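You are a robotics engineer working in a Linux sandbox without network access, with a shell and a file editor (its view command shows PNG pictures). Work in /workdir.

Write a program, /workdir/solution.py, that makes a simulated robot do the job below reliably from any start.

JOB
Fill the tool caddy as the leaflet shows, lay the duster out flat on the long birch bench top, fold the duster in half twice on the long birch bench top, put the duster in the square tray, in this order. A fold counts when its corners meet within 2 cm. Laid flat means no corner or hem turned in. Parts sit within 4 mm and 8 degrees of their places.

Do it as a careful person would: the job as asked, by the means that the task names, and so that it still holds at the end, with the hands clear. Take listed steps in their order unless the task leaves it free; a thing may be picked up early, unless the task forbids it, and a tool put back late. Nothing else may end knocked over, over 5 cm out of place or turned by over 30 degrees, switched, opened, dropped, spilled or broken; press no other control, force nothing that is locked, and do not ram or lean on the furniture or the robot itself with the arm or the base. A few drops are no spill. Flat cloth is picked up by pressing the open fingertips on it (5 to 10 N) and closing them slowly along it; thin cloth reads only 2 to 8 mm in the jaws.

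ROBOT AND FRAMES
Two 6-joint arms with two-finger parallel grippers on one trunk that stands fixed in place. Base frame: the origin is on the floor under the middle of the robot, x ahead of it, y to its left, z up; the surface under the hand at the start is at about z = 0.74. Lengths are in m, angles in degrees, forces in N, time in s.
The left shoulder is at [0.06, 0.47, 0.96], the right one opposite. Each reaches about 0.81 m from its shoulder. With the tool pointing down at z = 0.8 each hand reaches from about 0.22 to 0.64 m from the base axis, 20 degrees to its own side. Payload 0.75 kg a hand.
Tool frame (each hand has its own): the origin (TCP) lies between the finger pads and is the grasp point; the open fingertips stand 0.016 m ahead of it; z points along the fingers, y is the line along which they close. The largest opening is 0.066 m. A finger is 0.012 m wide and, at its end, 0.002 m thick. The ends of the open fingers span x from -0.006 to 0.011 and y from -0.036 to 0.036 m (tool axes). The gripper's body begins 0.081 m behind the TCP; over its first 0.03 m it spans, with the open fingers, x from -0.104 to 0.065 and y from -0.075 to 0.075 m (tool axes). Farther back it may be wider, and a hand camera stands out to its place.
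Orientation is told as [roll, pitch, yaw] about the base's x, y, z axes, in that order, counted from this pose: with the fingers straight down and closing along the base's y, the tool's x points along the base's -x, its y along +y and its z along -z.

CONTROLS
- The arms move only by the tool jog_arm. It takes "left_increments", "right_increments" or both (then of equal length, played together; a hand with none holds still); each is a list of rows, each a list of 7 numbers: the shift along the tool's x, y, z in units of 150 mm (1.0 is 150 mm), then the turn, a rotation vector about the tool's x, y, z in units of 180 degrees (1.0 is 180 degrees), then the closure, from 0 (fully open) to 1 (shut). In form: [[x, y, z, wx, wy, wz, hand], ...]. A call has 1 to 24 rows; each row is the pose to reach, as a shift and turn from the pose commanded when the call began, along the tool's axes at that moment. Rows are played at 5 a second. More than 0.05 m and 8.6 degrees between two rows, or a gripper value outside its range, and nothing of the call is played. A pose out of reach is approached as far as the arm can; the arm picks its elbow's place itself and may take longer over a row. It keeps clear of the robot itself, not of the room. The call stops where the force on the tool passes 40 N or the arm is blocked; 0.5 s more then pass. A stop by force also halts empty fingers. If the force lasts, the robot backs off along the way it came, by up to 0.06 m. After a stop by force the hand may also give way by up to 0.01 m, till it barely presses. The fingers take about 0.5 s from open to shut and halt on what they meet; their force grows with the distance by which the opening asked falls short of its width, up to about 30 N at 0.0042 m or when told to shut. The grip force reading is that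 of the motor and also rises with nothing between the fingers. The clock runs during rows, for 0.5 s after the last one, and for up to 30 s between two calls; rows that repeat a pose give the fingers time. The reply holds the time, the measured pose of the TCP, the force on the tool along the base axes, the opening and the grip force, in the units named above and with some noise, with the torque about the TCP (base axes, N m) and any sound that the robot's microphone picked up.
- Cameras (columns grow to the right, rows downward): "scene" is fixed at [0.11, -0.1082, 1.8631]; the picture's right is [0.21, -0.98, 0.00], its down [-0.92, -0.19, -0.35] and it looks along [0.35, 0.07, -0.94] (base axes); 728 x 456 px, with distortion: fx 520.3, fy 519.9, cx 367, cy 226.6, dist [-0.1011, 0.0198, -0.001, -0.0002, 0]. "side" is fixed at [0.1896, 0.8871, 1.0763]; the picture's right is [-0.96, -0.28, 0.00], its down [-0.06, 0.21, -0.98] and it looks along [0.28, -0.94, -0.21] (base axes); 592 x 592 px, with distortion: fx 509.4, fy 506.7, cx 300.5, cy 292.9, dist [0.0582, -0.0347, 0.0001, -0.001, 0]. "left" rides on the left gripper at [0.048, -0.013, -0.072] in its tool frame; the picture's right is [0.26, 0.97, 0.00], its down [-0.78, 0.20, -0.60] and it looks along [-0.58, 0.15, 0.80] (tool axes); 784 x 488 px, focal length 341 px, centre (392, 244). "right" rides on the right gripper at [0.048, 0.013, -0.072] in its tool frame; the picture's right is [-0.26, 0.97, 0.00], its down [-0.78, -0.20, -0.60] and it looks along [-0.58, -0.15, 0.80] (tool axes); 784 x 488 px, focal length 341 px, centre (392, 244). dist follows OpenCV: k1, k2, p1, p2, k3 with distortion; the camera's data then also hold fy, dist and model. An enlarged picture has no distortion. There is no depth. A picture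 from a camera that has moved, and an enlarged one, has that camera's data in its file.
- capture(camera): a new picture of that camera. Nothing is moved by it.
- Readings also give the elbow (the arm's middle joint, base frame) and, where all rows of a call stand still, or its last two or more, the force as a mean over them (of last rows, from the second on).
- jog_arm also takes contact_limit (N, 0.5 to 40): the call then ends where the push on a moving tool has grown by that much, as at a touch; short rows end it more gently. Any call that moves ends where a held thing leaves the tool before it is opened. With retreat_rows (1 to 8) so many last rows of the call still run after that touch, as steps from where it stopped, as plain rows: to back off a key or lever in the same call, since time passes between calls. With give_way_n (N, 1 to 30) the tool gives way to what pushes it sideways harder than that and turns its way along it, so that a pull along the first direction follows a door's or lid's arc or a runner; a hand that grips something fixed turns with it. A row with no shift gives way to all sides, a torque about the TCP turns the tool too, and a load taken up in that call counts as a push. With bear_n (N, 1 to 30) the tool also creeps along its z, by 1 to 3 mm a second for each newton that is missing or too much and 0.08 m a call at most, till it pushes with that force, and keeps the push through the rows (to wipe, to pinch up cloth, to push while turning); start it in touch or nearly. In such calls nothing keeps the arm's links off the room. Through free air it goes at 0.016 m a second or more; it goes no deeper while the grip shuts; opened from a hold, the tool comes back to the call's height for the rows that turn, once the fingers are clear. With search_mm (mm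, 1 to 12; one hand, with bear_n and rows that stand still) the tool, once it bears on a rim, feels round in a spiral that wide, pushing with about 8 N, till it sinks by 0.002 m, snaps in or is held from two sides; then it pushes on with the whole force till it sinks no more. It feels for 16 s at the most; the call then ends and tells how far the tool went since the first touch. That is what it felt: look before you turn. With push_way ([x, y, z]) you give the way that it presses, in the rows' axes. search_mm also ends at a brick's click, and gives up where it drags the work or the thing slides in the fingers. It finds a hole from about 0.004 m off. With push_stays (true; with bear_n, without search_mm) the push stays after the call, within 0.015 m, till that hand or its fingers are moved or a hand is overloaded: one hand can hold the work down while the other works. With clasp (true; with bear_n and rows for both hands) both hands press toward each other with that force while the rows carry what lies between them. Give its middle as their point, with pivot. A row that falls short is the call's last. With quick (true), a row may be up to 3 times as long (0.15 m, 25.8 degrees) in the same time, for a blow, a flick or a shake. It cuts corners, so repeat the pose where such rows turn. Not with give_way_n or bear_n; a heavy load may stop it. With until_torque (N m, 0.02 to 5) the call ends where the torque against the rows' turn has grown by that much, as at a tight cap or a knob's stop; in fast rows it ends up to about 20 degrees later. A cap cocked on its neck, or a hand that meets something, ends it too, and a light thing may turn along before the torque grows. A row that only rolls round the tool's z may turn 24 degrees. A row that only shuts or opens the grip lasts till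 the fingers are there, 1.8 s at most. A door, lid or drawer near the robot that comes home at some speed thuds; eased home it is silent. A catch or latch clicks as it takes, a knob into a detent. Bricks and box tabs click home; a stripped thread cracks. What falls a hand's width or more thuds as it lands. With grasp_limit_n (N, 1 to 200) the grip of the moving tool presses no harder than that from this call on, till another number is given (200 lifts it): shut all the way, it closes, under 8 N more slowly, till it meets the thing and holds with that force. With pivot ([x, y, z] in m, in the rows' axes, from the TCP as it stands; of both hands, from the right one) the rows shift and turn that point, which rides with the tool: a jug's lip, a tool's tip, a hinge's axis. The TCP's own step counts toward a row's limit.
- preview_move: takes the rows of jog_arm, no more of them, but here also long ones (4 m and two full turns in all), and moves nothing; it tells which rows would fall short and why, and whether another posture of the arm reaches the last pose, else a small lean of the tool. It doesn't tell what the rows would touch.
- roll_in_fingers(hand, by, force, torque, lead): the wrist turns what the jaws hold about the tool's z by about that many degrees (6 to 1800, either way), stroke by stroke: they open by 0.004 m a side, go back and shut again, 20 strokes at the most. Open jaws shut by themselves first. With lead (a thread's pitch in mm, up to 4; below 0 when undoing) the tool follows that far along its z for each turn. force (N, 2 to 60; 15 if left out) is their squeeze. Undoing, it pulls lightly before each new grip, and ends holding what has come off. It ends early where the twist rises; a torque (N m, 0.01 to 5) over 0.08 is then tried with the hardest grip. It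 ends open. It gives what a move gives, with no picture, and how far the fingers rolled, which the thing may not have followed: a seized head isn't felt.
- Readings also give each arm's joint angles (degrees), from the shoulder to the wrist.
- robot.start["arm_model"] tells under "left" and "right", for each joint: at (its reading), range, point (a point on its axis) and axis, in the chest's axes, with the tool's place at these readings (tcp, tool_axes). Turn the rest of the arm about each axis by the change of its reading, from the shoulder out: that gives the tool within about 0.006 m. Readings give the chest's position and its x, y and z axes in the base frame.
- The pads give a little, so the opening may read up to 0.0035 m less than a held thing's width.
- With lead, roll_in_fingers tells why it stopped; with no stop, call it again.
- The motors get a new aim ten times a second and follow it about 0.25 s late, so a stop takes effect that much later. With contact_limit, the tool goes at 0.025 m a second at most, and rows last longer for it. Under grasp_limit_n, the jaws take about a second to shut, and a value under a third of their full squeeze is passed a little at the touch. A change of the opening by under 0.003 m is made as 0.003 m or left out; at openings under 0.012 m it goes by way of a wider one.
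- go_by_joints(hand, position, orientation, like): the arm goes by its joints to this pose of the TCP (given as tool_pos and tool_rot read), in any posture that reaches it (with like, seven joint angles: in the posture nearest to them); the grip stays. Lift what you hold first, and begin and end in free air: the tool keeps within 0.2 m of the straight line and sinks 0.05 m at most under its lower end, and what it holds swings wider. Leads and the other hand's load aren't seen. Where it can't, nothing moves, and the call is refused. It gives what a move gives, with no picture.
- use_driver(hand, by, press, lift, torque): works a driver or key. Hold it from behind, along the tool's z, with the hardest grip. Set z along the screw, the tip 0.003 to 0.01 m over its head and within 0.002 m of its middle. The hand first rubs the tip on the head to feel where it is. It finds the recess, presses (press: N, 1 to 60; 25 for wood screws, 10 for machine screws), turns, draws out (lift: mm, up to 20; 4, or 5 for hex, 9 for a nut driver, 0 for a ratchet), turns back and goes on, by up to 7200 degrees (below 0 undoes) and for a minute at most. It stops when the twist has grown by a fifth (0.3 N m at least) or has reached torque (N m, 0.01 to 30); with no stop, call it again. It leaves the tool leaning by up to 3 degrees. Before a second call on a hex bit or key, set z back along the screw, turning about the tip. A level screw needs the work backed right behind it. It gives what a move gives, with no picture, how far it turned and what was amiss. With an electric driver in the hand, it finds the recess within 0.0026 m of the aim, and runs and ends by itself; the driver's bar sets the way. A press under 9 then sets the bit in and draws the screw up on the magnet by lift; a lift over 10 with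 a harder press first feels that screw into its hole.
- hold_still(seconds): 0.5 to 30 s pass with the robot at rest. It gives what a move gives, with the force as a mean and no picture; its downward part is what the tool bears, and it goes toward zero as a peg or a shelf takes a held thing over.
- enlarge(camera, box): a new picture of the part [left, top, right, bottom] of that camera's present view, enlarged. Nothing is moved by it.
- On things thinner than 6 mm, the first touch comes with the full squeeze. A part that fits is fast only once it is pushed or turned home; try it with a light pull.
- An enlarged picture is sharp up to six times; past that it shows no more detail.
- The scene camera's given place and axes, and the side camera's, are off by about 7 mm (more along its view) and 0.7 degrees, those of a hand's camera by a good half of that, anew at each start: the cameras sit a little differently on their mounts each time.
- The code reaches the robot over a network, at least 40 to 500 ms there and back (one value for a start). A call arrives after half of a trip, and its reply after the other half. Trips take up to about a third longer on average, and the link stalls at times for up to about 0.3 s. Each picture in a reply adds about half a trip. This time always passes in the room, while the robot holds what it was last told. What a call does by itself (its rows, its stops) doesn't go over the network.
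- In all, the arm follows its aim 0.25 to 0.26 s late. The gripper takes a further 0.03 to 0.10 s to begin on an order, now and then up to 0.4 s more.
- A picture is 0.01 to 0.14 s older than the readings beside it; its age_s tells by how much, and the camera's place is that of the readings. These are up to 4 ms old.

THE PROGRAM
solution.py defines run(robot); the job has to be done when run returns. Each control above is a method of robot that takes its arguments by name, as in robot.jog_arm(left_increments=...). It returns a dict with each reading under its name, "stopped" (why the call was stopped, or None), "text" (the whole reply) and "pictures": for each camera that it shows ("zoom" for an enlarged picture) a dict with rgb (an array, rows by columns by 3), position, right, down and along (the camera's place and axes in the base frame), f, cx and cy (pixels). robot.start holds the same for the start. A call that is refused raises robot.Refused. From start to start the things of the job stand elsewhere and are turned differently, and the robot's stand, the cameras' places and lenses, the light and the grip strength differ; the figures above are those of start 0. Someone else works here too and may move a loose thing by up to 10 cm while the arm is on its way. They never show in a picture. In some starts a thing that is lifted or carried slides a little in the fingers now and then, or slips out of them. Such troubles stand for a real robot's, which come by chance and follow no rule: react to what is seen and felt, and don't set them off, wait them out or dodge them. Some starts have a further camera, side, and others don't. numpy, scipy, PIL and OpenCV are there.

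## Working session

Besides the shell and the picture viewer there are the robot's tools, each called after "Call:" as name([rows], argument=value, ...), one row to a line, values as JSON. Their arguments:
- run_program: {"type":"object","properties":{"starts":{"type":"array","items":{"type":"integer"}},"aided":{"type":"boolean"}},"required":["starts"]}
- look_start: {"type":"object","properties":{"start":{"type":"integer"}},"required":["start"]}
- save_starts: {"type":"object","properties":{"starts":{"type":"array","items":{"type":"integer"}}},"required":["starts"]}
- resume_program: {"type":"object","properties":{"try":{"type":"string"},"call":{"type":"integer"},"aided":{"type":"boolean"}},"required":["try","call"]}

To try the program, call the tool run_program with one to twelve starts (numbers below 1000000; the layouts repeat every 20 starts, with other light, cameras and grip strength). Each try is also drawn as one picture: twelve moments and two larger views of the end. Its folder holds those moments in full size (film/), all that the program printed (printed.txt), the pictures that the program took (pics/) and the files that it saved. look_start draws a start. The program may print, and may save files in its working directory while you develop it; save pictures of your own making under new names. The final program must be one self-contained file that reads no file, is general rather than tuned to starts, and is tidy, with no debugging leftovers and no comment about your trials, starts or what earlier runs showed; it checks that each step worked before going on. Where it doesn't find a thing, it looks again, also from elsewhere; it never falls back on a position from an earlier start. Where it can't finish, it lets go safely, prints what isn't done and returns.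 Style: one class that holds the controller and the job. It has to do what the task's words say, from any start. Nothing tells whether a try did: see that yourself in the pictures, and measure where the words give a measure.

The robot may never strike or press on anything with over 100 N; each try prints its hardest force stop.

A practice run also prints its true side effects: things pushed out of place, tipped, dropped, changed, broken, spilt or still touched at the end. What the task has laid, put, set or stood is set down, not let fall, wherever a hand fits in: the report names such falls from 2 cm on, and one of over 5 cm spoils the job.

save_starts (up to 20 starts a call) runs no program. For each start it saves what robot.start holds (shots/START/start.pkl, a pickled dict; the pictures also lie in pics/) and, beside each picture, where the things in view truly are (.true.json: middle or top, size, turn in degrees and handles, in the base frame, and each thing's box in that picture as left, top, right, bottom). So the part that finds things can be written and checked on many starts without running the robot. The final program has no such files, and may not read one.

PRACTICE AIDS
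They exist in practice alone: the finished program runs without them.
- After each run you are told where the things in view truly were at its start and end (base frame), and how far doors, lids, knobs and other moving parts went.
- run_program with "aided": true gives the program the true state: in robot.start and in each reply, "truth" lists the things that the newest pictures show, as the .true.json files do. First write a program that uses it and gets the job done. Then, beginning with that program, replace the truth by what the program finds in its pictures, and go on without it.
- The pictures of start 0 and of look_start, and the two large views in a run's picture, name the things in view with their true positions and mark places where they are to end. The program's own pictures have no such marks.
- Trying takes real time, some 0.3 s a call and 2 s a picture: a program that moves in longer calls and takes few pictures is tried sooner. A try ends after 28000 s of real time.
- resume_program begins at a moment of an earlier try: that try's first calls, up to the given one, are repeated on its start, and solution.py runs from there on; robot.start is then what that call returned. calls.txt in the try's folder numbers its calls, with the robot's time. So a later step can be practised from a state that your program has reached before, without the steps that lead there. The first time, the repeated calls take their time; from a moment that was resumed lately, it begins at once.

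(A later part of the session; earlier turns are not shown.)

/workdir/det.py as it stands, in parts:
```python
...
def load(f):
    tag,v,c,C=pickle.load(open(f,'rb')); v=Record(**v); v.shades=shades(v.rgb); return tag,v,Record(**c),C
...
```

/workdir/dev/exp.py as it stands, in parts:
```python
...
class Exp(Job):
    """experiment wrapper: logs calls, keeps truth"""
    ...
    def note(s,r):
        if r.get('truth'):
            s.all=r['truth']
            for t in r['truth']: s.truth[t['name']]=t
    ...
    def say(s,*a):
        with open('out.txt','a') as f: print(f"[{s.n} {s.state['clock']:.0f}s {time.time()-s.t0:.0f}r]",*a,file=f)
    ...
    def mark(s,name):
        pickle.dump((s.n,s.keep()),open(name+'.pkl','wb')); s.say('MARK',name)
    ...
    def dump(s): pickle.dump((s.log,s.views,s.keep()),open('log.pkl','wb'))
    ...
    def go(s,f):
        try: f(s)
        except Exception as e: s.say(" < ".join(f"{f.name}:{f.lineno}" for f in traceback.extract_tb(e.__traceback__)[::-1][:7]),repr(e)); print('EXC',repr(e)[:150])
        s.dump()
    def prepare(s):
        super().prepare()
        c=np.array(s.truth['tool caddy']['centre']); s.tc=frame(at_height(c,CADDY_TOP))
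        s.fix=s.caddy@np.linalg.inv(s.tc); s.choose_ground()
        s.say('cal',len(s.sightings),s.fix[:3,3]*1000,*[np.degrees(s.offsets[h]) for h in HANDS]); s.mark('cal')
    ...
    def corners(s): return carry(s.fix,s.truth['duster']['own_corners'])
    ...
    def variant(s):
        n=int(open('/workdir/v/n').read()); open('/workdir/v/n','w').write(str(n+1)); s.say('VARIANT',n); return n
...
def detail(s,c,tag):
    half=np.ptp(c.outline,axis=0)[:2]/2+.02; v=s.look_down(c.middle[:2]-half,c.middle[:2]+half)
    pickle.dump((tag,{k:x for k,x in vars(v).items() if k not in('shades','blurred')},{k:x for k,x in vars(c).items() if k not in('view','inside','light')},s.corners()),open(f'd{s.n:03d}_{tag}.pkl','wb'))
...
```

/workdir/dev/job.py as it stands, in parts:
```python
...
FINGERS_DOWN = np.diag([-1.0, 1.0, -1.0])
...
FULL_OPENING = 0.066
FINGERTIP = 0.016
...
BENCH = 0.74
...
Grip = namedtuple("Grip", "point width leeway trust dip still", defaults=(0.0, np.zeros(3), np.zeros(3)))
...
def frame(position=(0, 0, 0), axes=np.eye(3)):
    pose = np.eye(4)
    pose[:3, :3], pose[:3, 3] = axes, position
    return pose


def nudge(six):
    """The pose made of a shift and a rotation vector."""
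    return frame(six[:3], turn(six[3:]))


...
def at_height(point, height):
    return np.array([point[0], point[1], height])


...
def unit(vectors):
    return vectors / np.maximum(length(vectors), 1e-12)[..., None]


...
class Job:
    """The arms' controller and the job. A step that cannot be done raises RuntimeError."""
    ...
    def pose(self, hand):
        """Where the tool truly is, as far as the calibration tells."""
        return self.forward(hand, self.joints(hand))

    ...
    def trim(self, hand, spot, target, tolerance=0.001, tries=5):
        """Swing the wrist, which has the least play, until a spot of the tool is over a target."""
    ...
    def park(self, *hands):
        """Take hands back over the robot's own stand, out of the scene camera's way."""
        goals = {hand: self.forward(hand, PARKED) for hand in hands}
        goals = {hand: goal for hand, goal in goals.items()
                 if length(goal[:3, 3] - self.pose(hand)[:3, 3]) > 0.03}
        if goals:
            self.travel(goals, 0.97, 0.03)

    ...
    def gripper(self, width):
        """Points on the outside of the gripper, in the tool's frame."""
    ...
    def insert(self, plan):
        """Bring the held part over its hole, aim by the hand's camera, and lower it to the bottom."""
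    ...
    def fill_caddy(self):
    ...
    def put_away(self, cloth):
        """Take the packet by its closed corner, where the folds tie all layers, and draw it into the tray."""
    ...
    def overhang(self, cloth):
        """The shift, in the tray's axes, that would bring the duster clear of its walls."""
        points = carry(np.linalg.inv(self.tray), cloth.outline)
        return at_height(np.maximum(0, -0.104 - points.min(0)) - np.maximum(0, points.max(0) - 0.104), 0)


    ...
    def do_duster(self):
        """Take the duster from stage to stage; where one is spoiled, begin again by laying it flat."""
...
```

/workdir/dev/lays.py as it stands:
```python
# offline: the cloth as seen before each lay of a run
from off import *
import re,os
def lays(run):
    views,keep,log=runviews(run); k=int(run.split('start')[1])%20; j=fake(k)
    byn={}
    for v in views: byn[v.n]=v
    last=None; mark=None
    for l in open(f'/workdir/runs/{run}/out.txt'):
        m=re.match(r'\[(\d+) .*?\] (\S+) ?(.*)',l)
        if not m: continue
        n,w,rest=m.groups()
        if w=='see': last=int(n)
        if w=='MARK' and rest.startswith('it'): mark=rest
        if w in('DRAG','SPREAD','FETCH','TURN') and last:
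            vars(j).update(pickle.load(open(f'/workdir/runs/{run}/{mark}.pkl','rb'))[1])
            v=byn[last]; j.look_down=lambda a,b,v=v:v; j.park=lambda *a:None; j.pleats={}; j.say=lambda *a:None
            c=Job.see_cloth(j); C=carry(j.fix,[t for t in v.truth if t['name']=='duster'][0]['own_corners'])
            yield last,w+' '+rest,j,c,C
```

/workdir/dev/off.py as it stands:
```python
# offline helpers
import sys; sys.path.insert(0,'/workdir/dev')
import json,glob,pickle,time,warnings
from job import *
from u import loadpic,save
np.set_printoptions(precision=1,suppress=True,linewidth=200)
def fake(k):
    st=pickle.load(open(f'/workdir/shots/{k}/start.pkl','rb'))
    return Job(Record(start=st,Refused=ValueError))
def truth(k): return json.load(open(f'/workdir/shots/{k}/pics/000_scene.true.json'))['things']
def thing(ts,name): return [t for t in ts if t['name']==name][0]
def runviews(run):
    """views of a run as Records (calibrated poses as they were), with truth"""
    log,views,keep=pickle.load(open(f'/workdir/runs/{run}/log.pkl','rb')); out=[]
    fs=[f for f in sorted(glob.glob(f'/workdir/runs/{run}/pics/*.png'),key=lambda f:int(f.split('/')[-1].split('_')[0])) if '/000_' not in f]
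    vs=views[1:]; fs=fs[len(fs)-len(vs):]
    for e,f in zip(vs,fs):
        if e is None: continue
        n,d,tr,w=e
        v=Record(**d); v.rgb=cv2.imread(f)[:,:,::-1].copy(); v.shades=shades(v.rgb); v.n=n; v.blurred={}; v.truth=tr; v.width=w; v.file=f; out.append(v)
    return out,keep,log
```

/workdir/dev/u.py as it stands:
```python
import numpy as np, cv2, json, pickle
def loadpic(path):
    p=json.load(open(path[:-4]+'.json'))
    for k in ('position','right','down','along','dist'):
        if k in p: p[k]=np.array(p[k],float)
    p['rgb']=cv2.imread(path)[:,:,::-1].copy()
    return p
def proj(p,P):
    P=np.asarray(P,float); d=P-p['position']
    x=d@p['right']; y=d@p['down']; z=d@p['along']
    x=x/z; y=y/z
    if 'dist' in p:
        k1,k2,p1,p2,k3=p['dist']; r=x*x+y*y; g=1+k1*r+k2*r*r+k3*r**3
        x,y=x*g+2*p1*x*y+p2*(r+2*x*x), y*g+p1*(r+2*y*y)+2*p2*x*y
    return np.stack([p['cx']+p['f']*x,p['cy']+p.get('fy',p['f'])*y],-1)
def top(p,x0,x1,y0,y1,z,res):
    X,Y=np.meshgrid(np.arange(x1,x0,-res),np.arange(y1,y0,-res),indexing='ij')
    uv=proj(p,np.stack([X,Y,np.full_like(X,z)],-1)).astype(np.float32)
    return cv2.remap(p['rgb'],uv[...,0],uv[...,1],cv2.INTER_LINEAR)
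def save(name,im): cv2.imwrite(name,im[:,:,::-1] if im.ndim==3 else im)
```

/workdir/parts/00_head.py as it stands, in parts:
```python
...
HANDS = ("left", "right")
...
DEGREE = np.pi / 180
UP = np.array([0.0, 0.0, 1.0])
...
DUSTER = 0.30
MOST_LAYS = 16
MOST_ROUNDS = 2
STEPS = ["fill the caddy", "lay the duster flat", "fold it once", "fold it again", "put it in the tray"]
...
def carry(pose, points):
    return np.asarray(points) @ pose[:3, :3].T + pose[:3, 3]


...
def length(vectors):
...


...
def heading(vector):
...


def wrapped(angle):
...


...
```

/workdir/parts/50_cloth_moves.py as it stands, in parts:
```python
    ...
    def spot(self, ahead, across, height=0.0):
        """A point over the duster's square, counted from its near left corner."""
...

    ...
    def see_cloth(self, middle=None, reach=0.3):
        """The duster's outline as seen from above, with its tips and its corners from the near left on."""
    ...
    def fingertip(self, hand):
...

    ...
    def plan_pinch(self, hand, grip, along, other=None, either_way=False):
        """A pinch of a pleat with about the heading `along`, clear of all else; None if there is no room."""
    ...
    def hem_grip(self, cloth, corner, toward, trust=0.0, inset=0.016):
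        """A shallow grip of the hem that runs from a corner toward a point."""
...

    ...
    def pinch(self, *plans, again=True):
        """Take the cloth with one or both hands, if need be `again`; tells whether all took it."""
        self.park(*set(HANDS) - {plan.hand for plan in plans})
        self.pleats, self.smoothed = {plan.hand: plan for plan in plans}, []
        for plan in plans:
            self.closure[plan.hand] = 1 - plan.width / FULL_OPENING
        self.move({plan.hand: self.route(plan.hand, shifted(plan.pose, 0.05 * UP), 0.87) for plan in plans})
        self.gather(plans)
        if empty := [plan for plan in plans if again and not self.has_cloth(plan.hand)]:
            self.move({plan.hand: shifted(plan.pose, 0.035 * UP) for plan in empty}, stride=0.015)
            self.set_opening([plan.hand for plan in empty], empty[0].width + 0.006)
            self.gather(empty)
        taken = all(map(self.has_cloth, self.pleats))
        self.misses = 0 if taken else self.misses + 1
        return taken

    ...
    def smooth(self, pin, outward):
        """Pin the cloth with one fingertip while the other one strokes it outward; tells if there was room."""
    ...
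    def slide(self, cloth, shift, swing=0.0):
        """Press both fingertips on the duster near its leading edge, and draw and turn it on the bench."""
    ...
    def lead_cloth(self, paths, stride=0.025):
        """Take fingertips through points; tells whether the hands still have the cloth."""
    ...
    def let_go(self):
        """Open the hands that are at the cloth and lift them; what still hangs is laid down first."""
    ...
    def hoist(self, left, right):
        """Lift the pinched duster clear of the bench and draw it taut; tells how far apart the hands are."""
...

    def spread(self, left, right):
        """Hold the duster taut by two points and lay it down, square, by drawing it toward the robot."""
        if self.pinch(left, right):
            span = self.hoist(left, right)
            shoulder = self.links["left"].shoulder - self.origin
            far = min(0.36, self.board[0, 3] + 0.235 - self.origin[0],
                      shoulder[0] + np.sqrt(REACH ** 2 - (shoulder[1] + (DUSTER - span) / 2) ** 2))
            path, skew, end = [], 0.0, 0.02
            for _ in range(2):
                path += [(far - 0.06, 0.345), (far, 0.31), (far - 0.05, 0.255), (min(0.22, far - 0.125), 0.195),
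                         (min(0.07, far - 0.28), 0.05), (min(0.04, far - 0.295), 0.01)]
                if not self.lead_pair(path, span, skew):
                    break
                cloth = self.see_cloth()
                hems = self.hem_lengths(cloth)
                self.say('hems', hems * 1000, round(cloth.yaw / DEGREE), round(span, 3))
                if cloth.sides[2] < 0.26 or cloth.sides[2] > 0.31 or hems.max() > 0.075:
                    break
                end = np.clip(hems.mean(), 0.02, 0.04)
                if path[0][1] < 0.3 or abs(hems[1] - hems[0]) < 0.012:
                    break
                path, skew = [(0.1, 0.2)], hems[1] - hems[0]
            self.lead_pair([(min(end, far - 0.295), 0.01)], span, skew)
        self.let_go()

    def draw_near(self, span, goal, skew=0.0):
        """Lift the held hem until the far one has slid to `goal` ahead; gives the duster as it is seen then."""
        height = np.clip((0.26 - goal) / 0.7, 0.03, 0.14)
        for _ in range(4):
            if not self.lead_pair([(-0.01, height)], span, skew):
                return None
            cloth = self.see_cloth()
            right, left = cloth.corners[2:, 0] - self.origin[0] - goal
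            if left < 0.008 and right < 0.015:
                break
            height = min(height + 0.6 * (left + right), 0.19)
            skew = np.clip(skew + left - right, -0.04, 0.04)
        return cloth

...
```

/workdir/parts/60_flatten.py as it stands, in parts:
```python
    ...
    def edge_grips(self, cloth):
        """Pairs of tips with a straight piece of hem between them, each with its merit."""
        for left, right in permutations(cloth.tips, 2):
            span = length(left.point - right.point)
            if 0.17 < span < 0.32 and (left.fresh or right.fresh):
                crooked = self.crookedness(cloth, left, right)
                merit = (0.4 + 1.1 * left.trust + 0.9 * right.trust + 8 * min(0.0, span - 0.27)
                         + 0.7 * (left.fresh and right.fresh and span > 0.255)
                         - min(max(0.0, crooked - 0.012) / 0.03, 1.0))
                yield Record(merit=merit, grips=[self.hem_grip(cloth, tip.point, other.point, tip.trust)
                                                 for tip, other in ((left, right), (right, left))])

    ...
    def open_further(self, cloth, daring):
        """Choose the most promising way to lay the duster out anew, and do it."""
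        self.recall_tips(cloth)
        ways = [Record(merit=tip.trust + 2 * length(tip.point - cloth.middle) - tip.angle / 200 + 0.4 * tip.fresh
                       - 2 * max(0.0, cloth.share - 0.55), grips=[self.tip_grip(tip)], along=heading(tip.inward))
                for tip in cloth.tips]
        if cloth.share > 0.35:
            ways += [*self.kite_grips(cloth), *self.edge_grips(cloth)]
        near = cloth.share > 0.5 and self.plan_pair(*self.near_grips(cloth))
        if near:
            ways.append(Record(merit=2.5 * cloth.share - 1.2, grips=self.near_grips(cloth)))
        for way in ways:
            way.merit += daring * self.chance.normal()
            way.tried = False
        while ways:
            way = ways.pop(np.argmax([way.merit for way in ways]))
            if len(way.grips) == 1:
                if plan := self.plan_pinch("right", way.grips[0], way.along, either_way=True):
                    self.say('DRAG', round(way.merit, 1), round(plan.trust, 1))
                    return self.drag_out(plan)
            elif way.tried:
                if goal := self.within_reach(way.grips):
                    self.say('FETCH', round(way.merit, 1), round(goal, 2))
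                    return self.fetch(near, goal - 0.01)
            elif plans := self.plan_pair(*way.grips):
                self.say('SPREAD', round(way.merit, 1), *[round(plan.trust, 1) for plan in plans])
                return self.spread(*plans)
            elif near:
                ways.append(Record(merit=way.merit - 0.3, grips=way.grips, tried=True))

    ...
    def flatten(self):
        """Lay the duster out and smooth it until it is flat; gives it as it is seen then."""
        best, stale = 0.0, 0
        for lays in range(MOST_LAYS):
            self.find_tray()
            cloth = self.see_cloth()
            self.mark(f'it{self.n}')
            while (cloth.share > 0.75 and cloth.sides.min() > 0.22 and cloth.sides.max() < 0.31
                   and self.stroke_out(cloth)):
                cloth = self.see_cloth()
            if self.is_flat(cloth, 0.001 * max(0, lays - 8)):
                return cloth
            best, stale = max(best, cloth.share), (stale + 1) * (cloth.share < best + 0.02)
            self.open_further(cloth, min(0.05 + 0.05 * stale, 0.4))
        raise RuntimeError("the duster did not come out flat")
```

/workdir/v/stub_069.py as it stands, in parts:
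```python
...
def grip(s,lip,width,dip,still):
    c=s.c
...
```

```bash
cd /workdir; cp -r parts dev/parts_070; python - <<'E'
import re
def sub(f,a,b,n=1):
    s=open(f).read(); assert s.count(a)>=1,(f,a); open(f,'w').write(s.replace(a,b) if n==0 else s.replace(a,b,n))
f='parts/50_cloth_moves.py'
sub(f,'''        self.park(*set(HANDS) - {plan.hand for plan in plans})
        self.pleats, self.smoothed = {plan.hand: plan for plan in plans}, []
''','''        self.pleats.update({plan.hand: plan for plan in plans})
        self.smoothed = []
        self.park(*set(HANDS) - set(self.pleats))
''')
sub(f,'''    def spread(self, left, right):
        """Hold the duster taut by two points and lay it down, square, by drawing it toward the robot."""
        if self.pinch(left, right):
            span = self.hoist(left, right)
''','''    def spread(self, *plans):
        """Hold the duster taut by two points and lay it down, square, by drawing it toward the robot."""
        if self.pinch(*plans):
            span = self.hoist(self.pleats["left"], self.pleats["right"])
''')
sub(f,'''    def draw_near(self''','''    def plan_in_turn(self, left, right):
        """The first of two pinches on the left hem that have no room at once; None if that is no help."""
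        along = heading(right.point - left.point)
        return (abs(along) < 50 * DEGREE and left.point[0] < self.origin[0] + 0.1
                and self.plan_pinch("right", right._replace(point=right.point - (0.04, 0, 0)), along)
                and self.plan_pinch("left", left, along))

    def spread_in_turn(self, left, grip):
        """Take the near corner and draw it aside, which gives the right hand room at the far one."""
        aside = self.spot(-0.035, max(self.origin[1] - left.point[1] - 0.06, -0.05), 0.042)
        if self.pinch(left) and self.lead_cloth({"left": [left.point + 0.03 * UP, aside]}):
            cloth = self.see_cloth()
            tip = min(cloth.tips, key=lambda tip: length(tip.point - grip.point + (0.025, 0, 0)) + tip.angle / 2000)
            along = heading(tip.point - aside)
            left.yaw += wrapped(along - left.along)
            left.outside = carry(self.pose("left"), self.gripper(0))
            right = self.plan_pinch("right", self.hem_grip(cloth, tip.point, aside, grip.trust), along, left)
            self.say('second', round(length(tip.point - grip.point) * 1000), bool(right))
            if right and length(tip.point - grip.point) < 0.1:
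                return self.spread(right)
            self.lead_cloth({"left": [self.spot(0.01, 0.015, 0.012)]})
        self.let_go()

    def draw_near(self''')
f='parts/60_flatten.py'
sub(f,'''+ 0.7 * (left.fresh and right.fresh and span > 0.255)''','''+ 0.7 * (span > (0.255 if left.fresh and right.fresh else 0.284))''')
sub(f,'''tip.trust + 2 * length(tip.point - cloth.middle) - tip.angle / 200 + 0.4 * tip.fresh
                       - 2''','''tip.trust + 2 * length(tip.point - cloth.middle) - max(tip.angle, 70) / 200
                       + 0.4 * tip.fresh - 2''')
sub(f,'''if cloth.share > 0.35:''','''if cloth.share > 0.3:''')
sub(f,'''            elif near:
                ways.append(Record(merit=way.merit - 0.3, grips=way.grips, tried=True))''','''            elif plan := self.plan_in_turn(*way.grips):
                self.say('TURN', round(way.merit, 1), *[round(grip.trust, 1) for grip in way.grips])
                return self.spread_in_turn(plan, way.grips[1])
            elif near:
                ways.append(Record(merit=way.merit - (0.3 if cloth.share > 0.8 else 1.2), grips=way.grips, tried=True))''')
sub(f,'''            self.mark(f'it{self.n}')
''','''            self.mark(f'it{self.n}')
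            short = self.origin[0] - cloth.corners[:2, 0].min()
            if cloth.share > 0.55 and short > 0.012:
                self.say('SLIDE', round(short * 1000))
                self.slide(cloth, np.array([short + 0.012, 0, 0]))
                cloth = self.see_cloth()
''')
sub('parts/00_head.py','MOST_LAYS = 16\nMOST_ROUNDS = 2','MOST_LAYS = 30\nMOST_ROUNDS = 5')
E
python build.py; cat > t10.py <<'E'
import sys; sys.path.insert(0,'/workdir/dev')
from lays import *
for run in sys.argv[1:]:
    o=run[-3:]+':'
    for n,act,j,c,C in lays(run):
        got=[]; j.say=lambda *a:got.append(a); j.spread=j.drag_out=j.fetch=j.spread_in_turn=lambda *a:None
        j.open_further(c,0); o+=f' |{c.share:.2f} {act[:2]}>{got[0][0][:2] if got else None}{got[0][1] if got else ""}'
    print(o)
E
python t10.py $(cd runs; ls -d 070*)
```

```text
1770 lines
100: |0.25 DR>DR1.1 |0.25 DR>DR0.9 |0.56 SP>SP2.0 |0.78 SP>TU2.0 |0.74 DR>TU2.2 |0.36 SP>SP1.8 |0.71 SP>TU1.3 |0.72 DR>TU1.6 |0.48 SP>SP2.4 |0.75 SP>TU1.9 |0.75 SP>TU2.2 |0.75 DR>TU2.1 |0.39 SP>TU2.1 |0.87 FE>FE2.1 |0.67 SP>SP2.3
101: |0.25 DR>DR0.7 |0.52 SP>SP1.7 |0.75 FE>FE1.5 |0.34 DR>SP1.9 |0.35 DR>SP1.7 |0.39 SP>SP1.9 |0.47 DR>DR1.1 |0.45 DR>SP1.8 |0.40 SP>SP1.8 |0.82 DR>DR0.6 |0.47 SP>SP2.1 |0.56 SP>SP1.4 |0.74 DR>DR0.5 |0.57 DR>TU1.8 |0.42 SP>SP1.2 |0.43 DR>DR1.2
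102: |0.23 DR>DR0.9 |0.32 DR>SP1.8 |0.53 SP>SP2.2 |0.63 SP>TU2.1 |0.35 SP>SP1.8
103: |0.26 DR>DR1.0 |0.33 DR>SP1.5 |0.48 SP>SP1.9 |0.62 SP>SP1.3 |0.93 SP>SP2.2
105: |0.23 DR>DR0.7 |0.36 DR>TU1.9 |0.43 SP>SP2.1 |0.59 SP>SP2.2
106: |0.22 DR>DR1.2 |0.42 SP>SP2.0 |0.57 SP>SP1.4 |0.91 DR>TU2.3 |0.55 SP>SP2.0 |0.62 SP>SP2.1
107: |0.25 DR>DR1.2 |0.41 DR>DR1.2 |0.28 DR>DR1.1 |0.50 SP>SP2.0 |0.64 DR>TU2.3 |0.31 DR>TU2.1 |0.34 DR>TU1.9 |0.42 SP>SP1.6 |0.75 SP>TU2.1 |0.81 SP>TU2.9 |0.75 DR>TU1.9 |0.43 DR>TU1.8 |0.41 SP>SP2.0 |0.66 FE>TU1.6 |0.47 SP>SP2.2 |0.89 FE>FE2.2
108: |0.23 DR>DR0.8 |0.45 SP>SP1.7 |0.66 DR>DR1.0 |0.41 SP>SP2.2 |0.69 SP>SP2.1 |0.88 DR>TU1.6 |0.35 DR>SP2.0 |0.34 DR>SP2.0 |0.39 SP>SP2.0 |0.74 FE>FE1.6 |0.41 SP>SP2.5 |0.90 DR>DR0.3 |0.32 DR>SP2.0 |0.33 DR>DR0.9 |0.36 SP>SP1.9 |0.65 DR>SP0.9
109: |0.23 DR>DR0.6 |0.49 SP>SP1.9 |0.74 FE>SP1.0 |0.40 SP>SP1.6 |0.40 SP>SP2.1
113: |0.25 DR>DR0.9 |0.29 DR>DR1.0 |0.38 SP>SP1.9 |0.81 FE>FE2.4 |0.82 FE>FE2.2 |0.69 SP>SP2.6
114: |0.25 DR>DR0.6 |0.41 SP>SP1.2 |0.64 FE>FE1.6 |0.52 DR>DR1.3 |0.41 DR>TU2.0 |0.38 SP>SP2.2 |0.51 SP>SP1.6 |0.92 FE>FE2.6 |0.71 SP>SP2.9
116: |0.23 DR>DR1.1 |0.37 SP>SP2.0 |0.74 SP>SP2.8
```

```bash
cd /workdir; python - <<'E'
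def sub(f,a,b):
    s=open(f).read(); assert s.count(a)==1,(f,a); open(f,'w').write(s.replace(a,b))
f='parts/50_cloth_moves.py'
sub(f,'''            tip = min(cloth.tips, key=lambda tip: length(tip.point - grip.point + (0.025, 0, 0)) + tip.angle / 2000)
            along = heading(tip.point - aside)
''','''            expected = grip.point - (0.015, 0, 0)
            tips = [tip.point for tip in cloth.tips if length(tip.point - expected) < 0.07 and tip.angle < 130]
            corner = min(tips or cloth.outline, key=lambda point: length(point - expected))
            along = heading(corner - aside)
''')
sub(f,'''self.hem_grip(cloth, tip.point, aside, grip.trust), along, left)
            self.say('second', round(length(tip.point - grip.point) * 1000), bool(right))
            if right and length(tip.point - grip.point) < 0.1:
''','''self.hem_grip(cloth, corner, aside, grip.trust), along, left)
            self.say('second', round(length(corner - grip.point) * 1000), bool(right))
            if right:
''')
E
python build.py; cat > solution.py <<'E'
import sys; sys.path.insert(0,'/workdir/dev')
from exp import *
class Late(Exception): pass
class X(Exp):
    def find_tray(s):
        if time.time()-s.t0>2750 and not s.folding: raise Late()
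        return super().find_tray()
    folding=False
    def flatten(s):
        s.folding=False; c=super().flatten(); s.folding=time.time()-s.t0<2800; return c
    def meet(s,tag=''):
        if tag=='flat':
            C=s.corners(); near=np.argsort(C[:,0])[:2]; far=np.argsort(C[:,0])[2:]
            s.order=[far[C[far,1].argmax()],near[C[near,1].argmax()],near[C[near,1].argmin()],far[C[far,1].argmin()]]
        Exp.meet(s,tag)
    def tails(s,tag=''):
        super().tails(tag); s.see_cloth()
    def tug(s,point,shift,along,width,back):
        hands=sorted(HANDS,key=lambda h:length(point-s.links[h].shoulder))
        plan=next(filter(None,(s.plan_pinch(h,Grip(point,width,l),along,either_way=True) for l in (0,30) for h in hands)),None)
        if plan and s.pinch(plan,again=False):
            h=plan.hand; p=s.fingertip(h); s.meet('tugheld'); path=[p+shift+.004*UP]
            if shift@back>.004: path=[p+shift+.02*back+.025*UP,p+shift+.008*back+.012*UP,p+shift]
            s.lead_cloth({h:path},.01); s.trim(h,FINGERTIP*UP,p+shift,.0015,3); s.say('tugged',(s.fingertip(h)-p)*1000); s.meet('tugmoved')
        s.let_go(); s.misses=0
        return bool(plan)
    def fold_away(s,cloth):
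        super().fold_away(cloth); c=s.see_cloth()
        if not s.is_strip(c,.015): return
        s.meet('pre1'); s.detail(c,'pre1')
        for k in range(2):
            for own,other,t,b in((3,2,1,0),(2,3,2,3)):
                C=s.corners()[s.order]; e=at_height(C[t]-C[b],0)
                if not .007<length(e)<.04: continue
                inward=unit(c.corners[other]-c.corners[own]); back=unit(c.corners[3-own]-c.corners[own]); w=(.028,.036)[s.v%2]
                ok=s.tug(at_height(C[t],BENCH)+.038*back+.038*inward,-e,heading(inward),w,back)
                if ok:
                    s.smooth(c.corners[own]+.056*back+.036*inward,-back); s.smooth(c.corners[own]+.038*back+.038*inward,-unit(back+inward))
                c=s.see_cloth(); D=s.corners()[s.order]; s.say('TUG1',own,w,ok,e*1000,'->',(D[t]-D[b])*1000,'bottom',(D[b]-C[b])*1000); s.detail(c,'tug1')
    def fold_across(s,cloth):
        super().fold_across(cloth); c=s.see_cloth()
        if not s.is_packet(c,.015): return
        s.meet('pre2'); s.detail(c,'pre2')
        C=s.corners()[s.order]; e=at_height(C[2:].mean(0)-C[:2].mean(0),0)-[.002,.002,0]
        if .007<length(e)<.035:
            onward=unit(c.corners[3]-c.corners[2]); inward=np.cross(UP,onward); w=(.028,.04)[s.v//2%2]
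            ok=s.tug(at_height(C[3],BENCH)-.04*onward+.045*inward,-e,heading(inward),w,-onward)
            if ok: s.smooth(c.corners[3]-.06*onward+.045*inward,onward); s.smooth(c.corners[3]-.04*onward+.04*inward,unit(onward-inward))
            c=s.see_cloth(); D=s.corners()[s.order]; s.say('TUG2',w,ok,e*1000,'moved',((D-C)*1000).round().astype(int).tolist())
    def is_strip(s,c,l): return super().is_strip(c,max(l,.004))
    def is_packet(s,c,l): return super().is_packet(c,max(l,.004))
def main(s):
    s.v=s.variant(); s.prepare(); s.fill_caddy(); s.mark('caddy')
    while True:
        try: s.do_duster()
        except RuntimeError as e: s.say('TROUBLE',repr(e)); s.let_go()
        except Late: return
        s.released=[]; s.dump()
def run(robot): X(robot).go(main)
E
python -c "import solution"; echo 0 > v/n
```

```text
1772 lines
```

```bash
cd /workdir; cat > dev/mock.py <<'E'
# a kinematic stand-in for the robot, to catch slips in the code; pictures come from a saved run
from off import *
import os
class Mock:
    Refused=type('Refused',(Exception,),{})
    def __init__(m,k,truth):
        m.start=pickle.load(open(f'/workdir/shots/{k}/start.pkl','rb')); m.start['truth']=truth; m.s={k:v for k,v in m.start.items() if k not in('pictures',)}; m.s['stopped']=None; m.n=0
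    def jog_arm(m,**kw):
        s=m.s=dict(m.s); m.n+=1
        for h in HANDS:
            rows=kw.get(h+'_increments')
            if rows is None: continue
            R=np.array(rows); assert 1<=len(R)<=24 and (R[:,6]>=0).all() and (R[:,6]<=1).all(); json.dumps(rows)
            D=np.diff(np.vstack([np.zeros(7),R]),axis=0); assert length(D[:,:3]).max()*.15<.05 and length(D[:,3:6]).max()*180<9.6,D
            P=frame(s[h+'_tool_pos'],Rotation.from_euler('xyz',s[h+'_tool_rot'],degrees=True).as_matrix()@FINGERS_DOWN)@nudge(R[-1,:6]*np.r_[[.15]*3,[np.pi]*3])
            s[h+'_tool_pos']=P[:3,3].tolist(); s[h+'_tool_rot']=Rotation.from_matrix(P[:3,:3]@FINGERS_DOWN).as_euler('xyz',degrees=True).tolist()
            s[h+'_gripper_width']=max(.0018,(1-R[-1,6])*FULL_OPENING); s[h+'_wrist_force']=[0,0,0]; s['clock']+=len(R)*.2
        return s
    def hold_still(m,**kw): return m.s
def mock(cls,run,mark,n=None):
    """the job at a mark, seeing always the picture of call n"""
    views,keep,log=runviews(run); n0,d=pickle.load(open(f'/workdir/runs/{run}/{mark}.pkl','rb')); os.makedirs('/tmp/mock',exist_ok=True); os.chdir('/tmp/mock'); open('out.txt','w')
    v=[v for v in views if v.n<=(n or n0)][-1]; j=cls(Mock(int(run.split('start')[1])%20,v.truth)); vars(j).update(d); j.look_down=lambda a,b:j.shown; j.shown=v; j.pics={v.n:v for v in views}
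    j.find_tray=j.choose_ground; j.lead={h:np.zeros(6) for h in HANDS}; return j
E
cat > t12.py <<'E'
import sys; sys.path.insert(0,'/workdir/dev'); sys.path.insert(0,'/workdir')
from mock import *
from solution import X
j=mock(X,'070_start100','it417'); j.open_further(j.see_cloth(),0); print(open('out.txt').read()[:1500])
j=mock(X,'070_start102','flat0'); j.v=0; c=j.see_cloth(); print(sorted(j.pics)[-6:])
j.meet('flat'); j.shown=j.pics[376]; j.note({'truth':j.shown.truth}); import job; fa=job.Job.fold_away; job.Job.fold_away=lambda s,c:None; j.fold_away(c); job.Job.fold_away=fa
j.is_packet=lambda *a:True; c=j.see_cloth(); j.fold_across(c); j.tug(j.spot(.1,.05),np.array([-.01,0,0]),1.5,.028,np.array([-1,0,0])); j.put_away(c); print(j.overhang(c)); print(open('out.txt').read()[-3500:])
j=mock(X,'070_start101','it382',444); j.stroke_out=lambda c:False; job.MOST_LAYS=1
try: j.flatten()
except RuntimeError as e: print(e)
print(open('out.txt').read()[:1000])
E
python t12.py | cut -c1-170
```

```text
[1 7s 0r] see 0.75 open 0.77 top 0.766 [[193, 336, 26], [235, 65, 18], [2, -3, 19], [51, 259, 17]] quad [[-7, -5], [-15, 307], [199, 344], [249, 61]] sides [311 217 288 2
[1 7s 0r] TURN 1.9 0.9 0.7
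[6 17s 0r] pinch left corner 2 20 lean 2/-0 w 1.8
[7 19s 0r] held 0.75 open 0.77 top 0.766 [[193, 336, 26], [235, 65, 18], [2, -3, 19], [51, 259, 17]] quad [[-7, -5], [-15, 307], [199, 344], [249, 61]] sides [311 217 288
[7 19s 0r] second 17 True
[12 30s 0r] pinch right corner 1 22 lean 14/15 w 1.8
[20 57s 1r] held 0.75 open 0.77 top 0.766 [[193, 336, 26], [235, 65, 18], [2, -3, 19], [51, 259, 17]] quad [[-7, -5], [-15, 307], [199, 344], [249, 61]] sides [311 217 28
[20 57s 1r] hems [ 81.5 128.8] -11 0.266

[365, 367, 369, 375, 376, 392]
[-0.  -0.3  0. ]
[1 7s 0r] see 0.96 open 0.98 top 0.748 [[4, 298, 1], [7, 14, 1], [295, 11, 5], [298, 303, 1]] quad [[7, 8], [3, 300], [301, 304], [299, 7]] sides [292 298 297 292] gaps [
[1 7s 0r] MEET flat open 0.98 [[4, 298, 1], [7, 14, 1], [295, 11, 5], [298, 303, 1]]
[1 7s 0r] see 0.48 open 0.51 top 0.759 [[187, 289, 8], [176, 12, 19], [182, 0, 4], [193, 293, 1]] quad [[38, -1], [47, 296], [196, 292], [184, -4]] sides [297 148 296 146
[1 7s 0r] MEET pre1 21:20 30:10 open 0.51 [[187, 289, 8], [176, 12, 19], [182, 0, 4], [193, 293, 1]]
[6 18s 0r] pinch right corner 1 138 lean 0/-180 w 1.8
[6 18s 0r] MEET tugheld open 0.98 [[4, 298, 1], [7, 14, 1], [295, 11, 5], [298, 303, 1]]
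[8 19s 0r] tugged [ 5.4 12.6  1. ]
[8 19s 0r] MEET tugmoved open 0.98 [[4, 298, 1], [7, 14, 1], [295, 11, 5], [298, 303, 1]]
[18 44s 1r] see 0.48 open 0.98 top 0.748 [[4, 298, 1], [7, 14, 1], [295, 11, 5], [298, 303, 1]] quad [[38, -1], [47, 296], [196, 292], [184, -4]] sides [297 148 296 146] 
[18 44s 1r] TUG1 3 0.028 True [ -5.7 -12.1   0. ] -> [-288.    -2.1   -4. ] bottom [113.3 -11.6   1. ]
[18 44s 1r] see 0.48 open 0.98 top 0.748 [[4, 298, 1], [7, 14, 1], [295, 11, 5], [298, 303, 1]] quad [[38, -1], [47, 296], [196, 292], [184, -4]] sides [297 148 296 146] 
[18 44s 1r] room 17 26 [ 0.  -3.3 -0. ] 2
[23 54s 1r] pinch right corner 0 128 lean 3/-180 w 1.8
[24 55s 1r] MEET pinched open 0.98 [[4, 298, 1], [7, 14, 1], [295, 11, 5], [298, 303, 1]]
[24 55s 1r] held 0.48 open 0.98 top 0.748 [[4, 298, 1], [7, 14, 1], [295, 11, 5], [298, 303, 1]] quad [[38, -1], [47, 296], [196, 292], [184, -4]] sides [297 148 296 146]
[24 55s 1r] hem 9
[31 68s 1r] see 0.48 open 0.98 top 0.748 [[4, 298, 1], [7, 14, 1], [295, 11, 5], [298, 303, 1]] quad [[38, -1], [47, 296], [196, 292], [184, -4]] sides [297 148 296 146] 
[31 68s 1r] MEET raw2 open 0.98 [[4, 298, 1], [7, 14, 1], [295, 11, 5], [298, 303, 1]]
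[34 77s 1r] MEET s open 0.98 [[4, 298, 1], [7, 14, 1], [295, 11, 5], [298, 303, 1]]
[39 92s 1r] see 0.48 open 0.98 top 0.748 [[4, 298, 1], [7, 14, 1], [295, 11, 5], [298, 303, 1]] quad [[38, -1], [47, 296], [196, 292], [184, -4]] sides [297 148 296 146] 
[39 92s 1r] MEET pre2 open 0.98 [[4, 298, 1], [7, 14, 1], [295, 11, 5], [298, 303, 1]]
[44 103s 1r] pinch right corner 1 100 lean 0/0 w 1.8
[44 103s 1r] MEET tugheld open 0.98 [[4, 298, 1], [7, 14, 1], [295, 11, 5], [298, 303, 1]]
[46 105s 1r] tugged [-9.9 -0.2 -2.7]
[46 105s 1r] MEET tugmoved open 0.98 [[4, 298, 1], [7, 14, 1], [295, 11, 5], [298, 303, 1]]
[53 116s 1r] pinch right corner 0 57 lean 0/-180 w 1.8
[53 116s 1r] MEET held open 0.98 [[4, 298, 1], [7, 14, 1], [295, 11, 5], [298, 303, 1]]
Traceback (most recent call last):
  File "/workdir/t12.py", line 9, in <module>
    try: j.flatten()
         ~~~~~~~~~^^
  File "/workdir/solution.py", line 10, in flatten
    s.folding=False; c=super().flatten(); s.folding=time.time()-s.t0<2800; return c
                       ~~~~~~~~~~~~~~~^^
  File "/workdir/dev/job.py", line 1588, in flatten
    self.mark(f'it{self.n}')
    ~~~~~~~~~^^^^^^^^^^^^^^^
  File "/workdir/dev/exp.py", line 35, in mark
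    pickle.dump((s.n,s.keep()),open(name+'.pkl','wb')); s.say('MARK',name)
    ~~~~~~~~~~~^^^^^^^^^^^^^^^^^^^^^^^^^^^^^^^^^^^^^^^
AttributeError: Can't get local object 'mock.<locals>.<lambda>'
```

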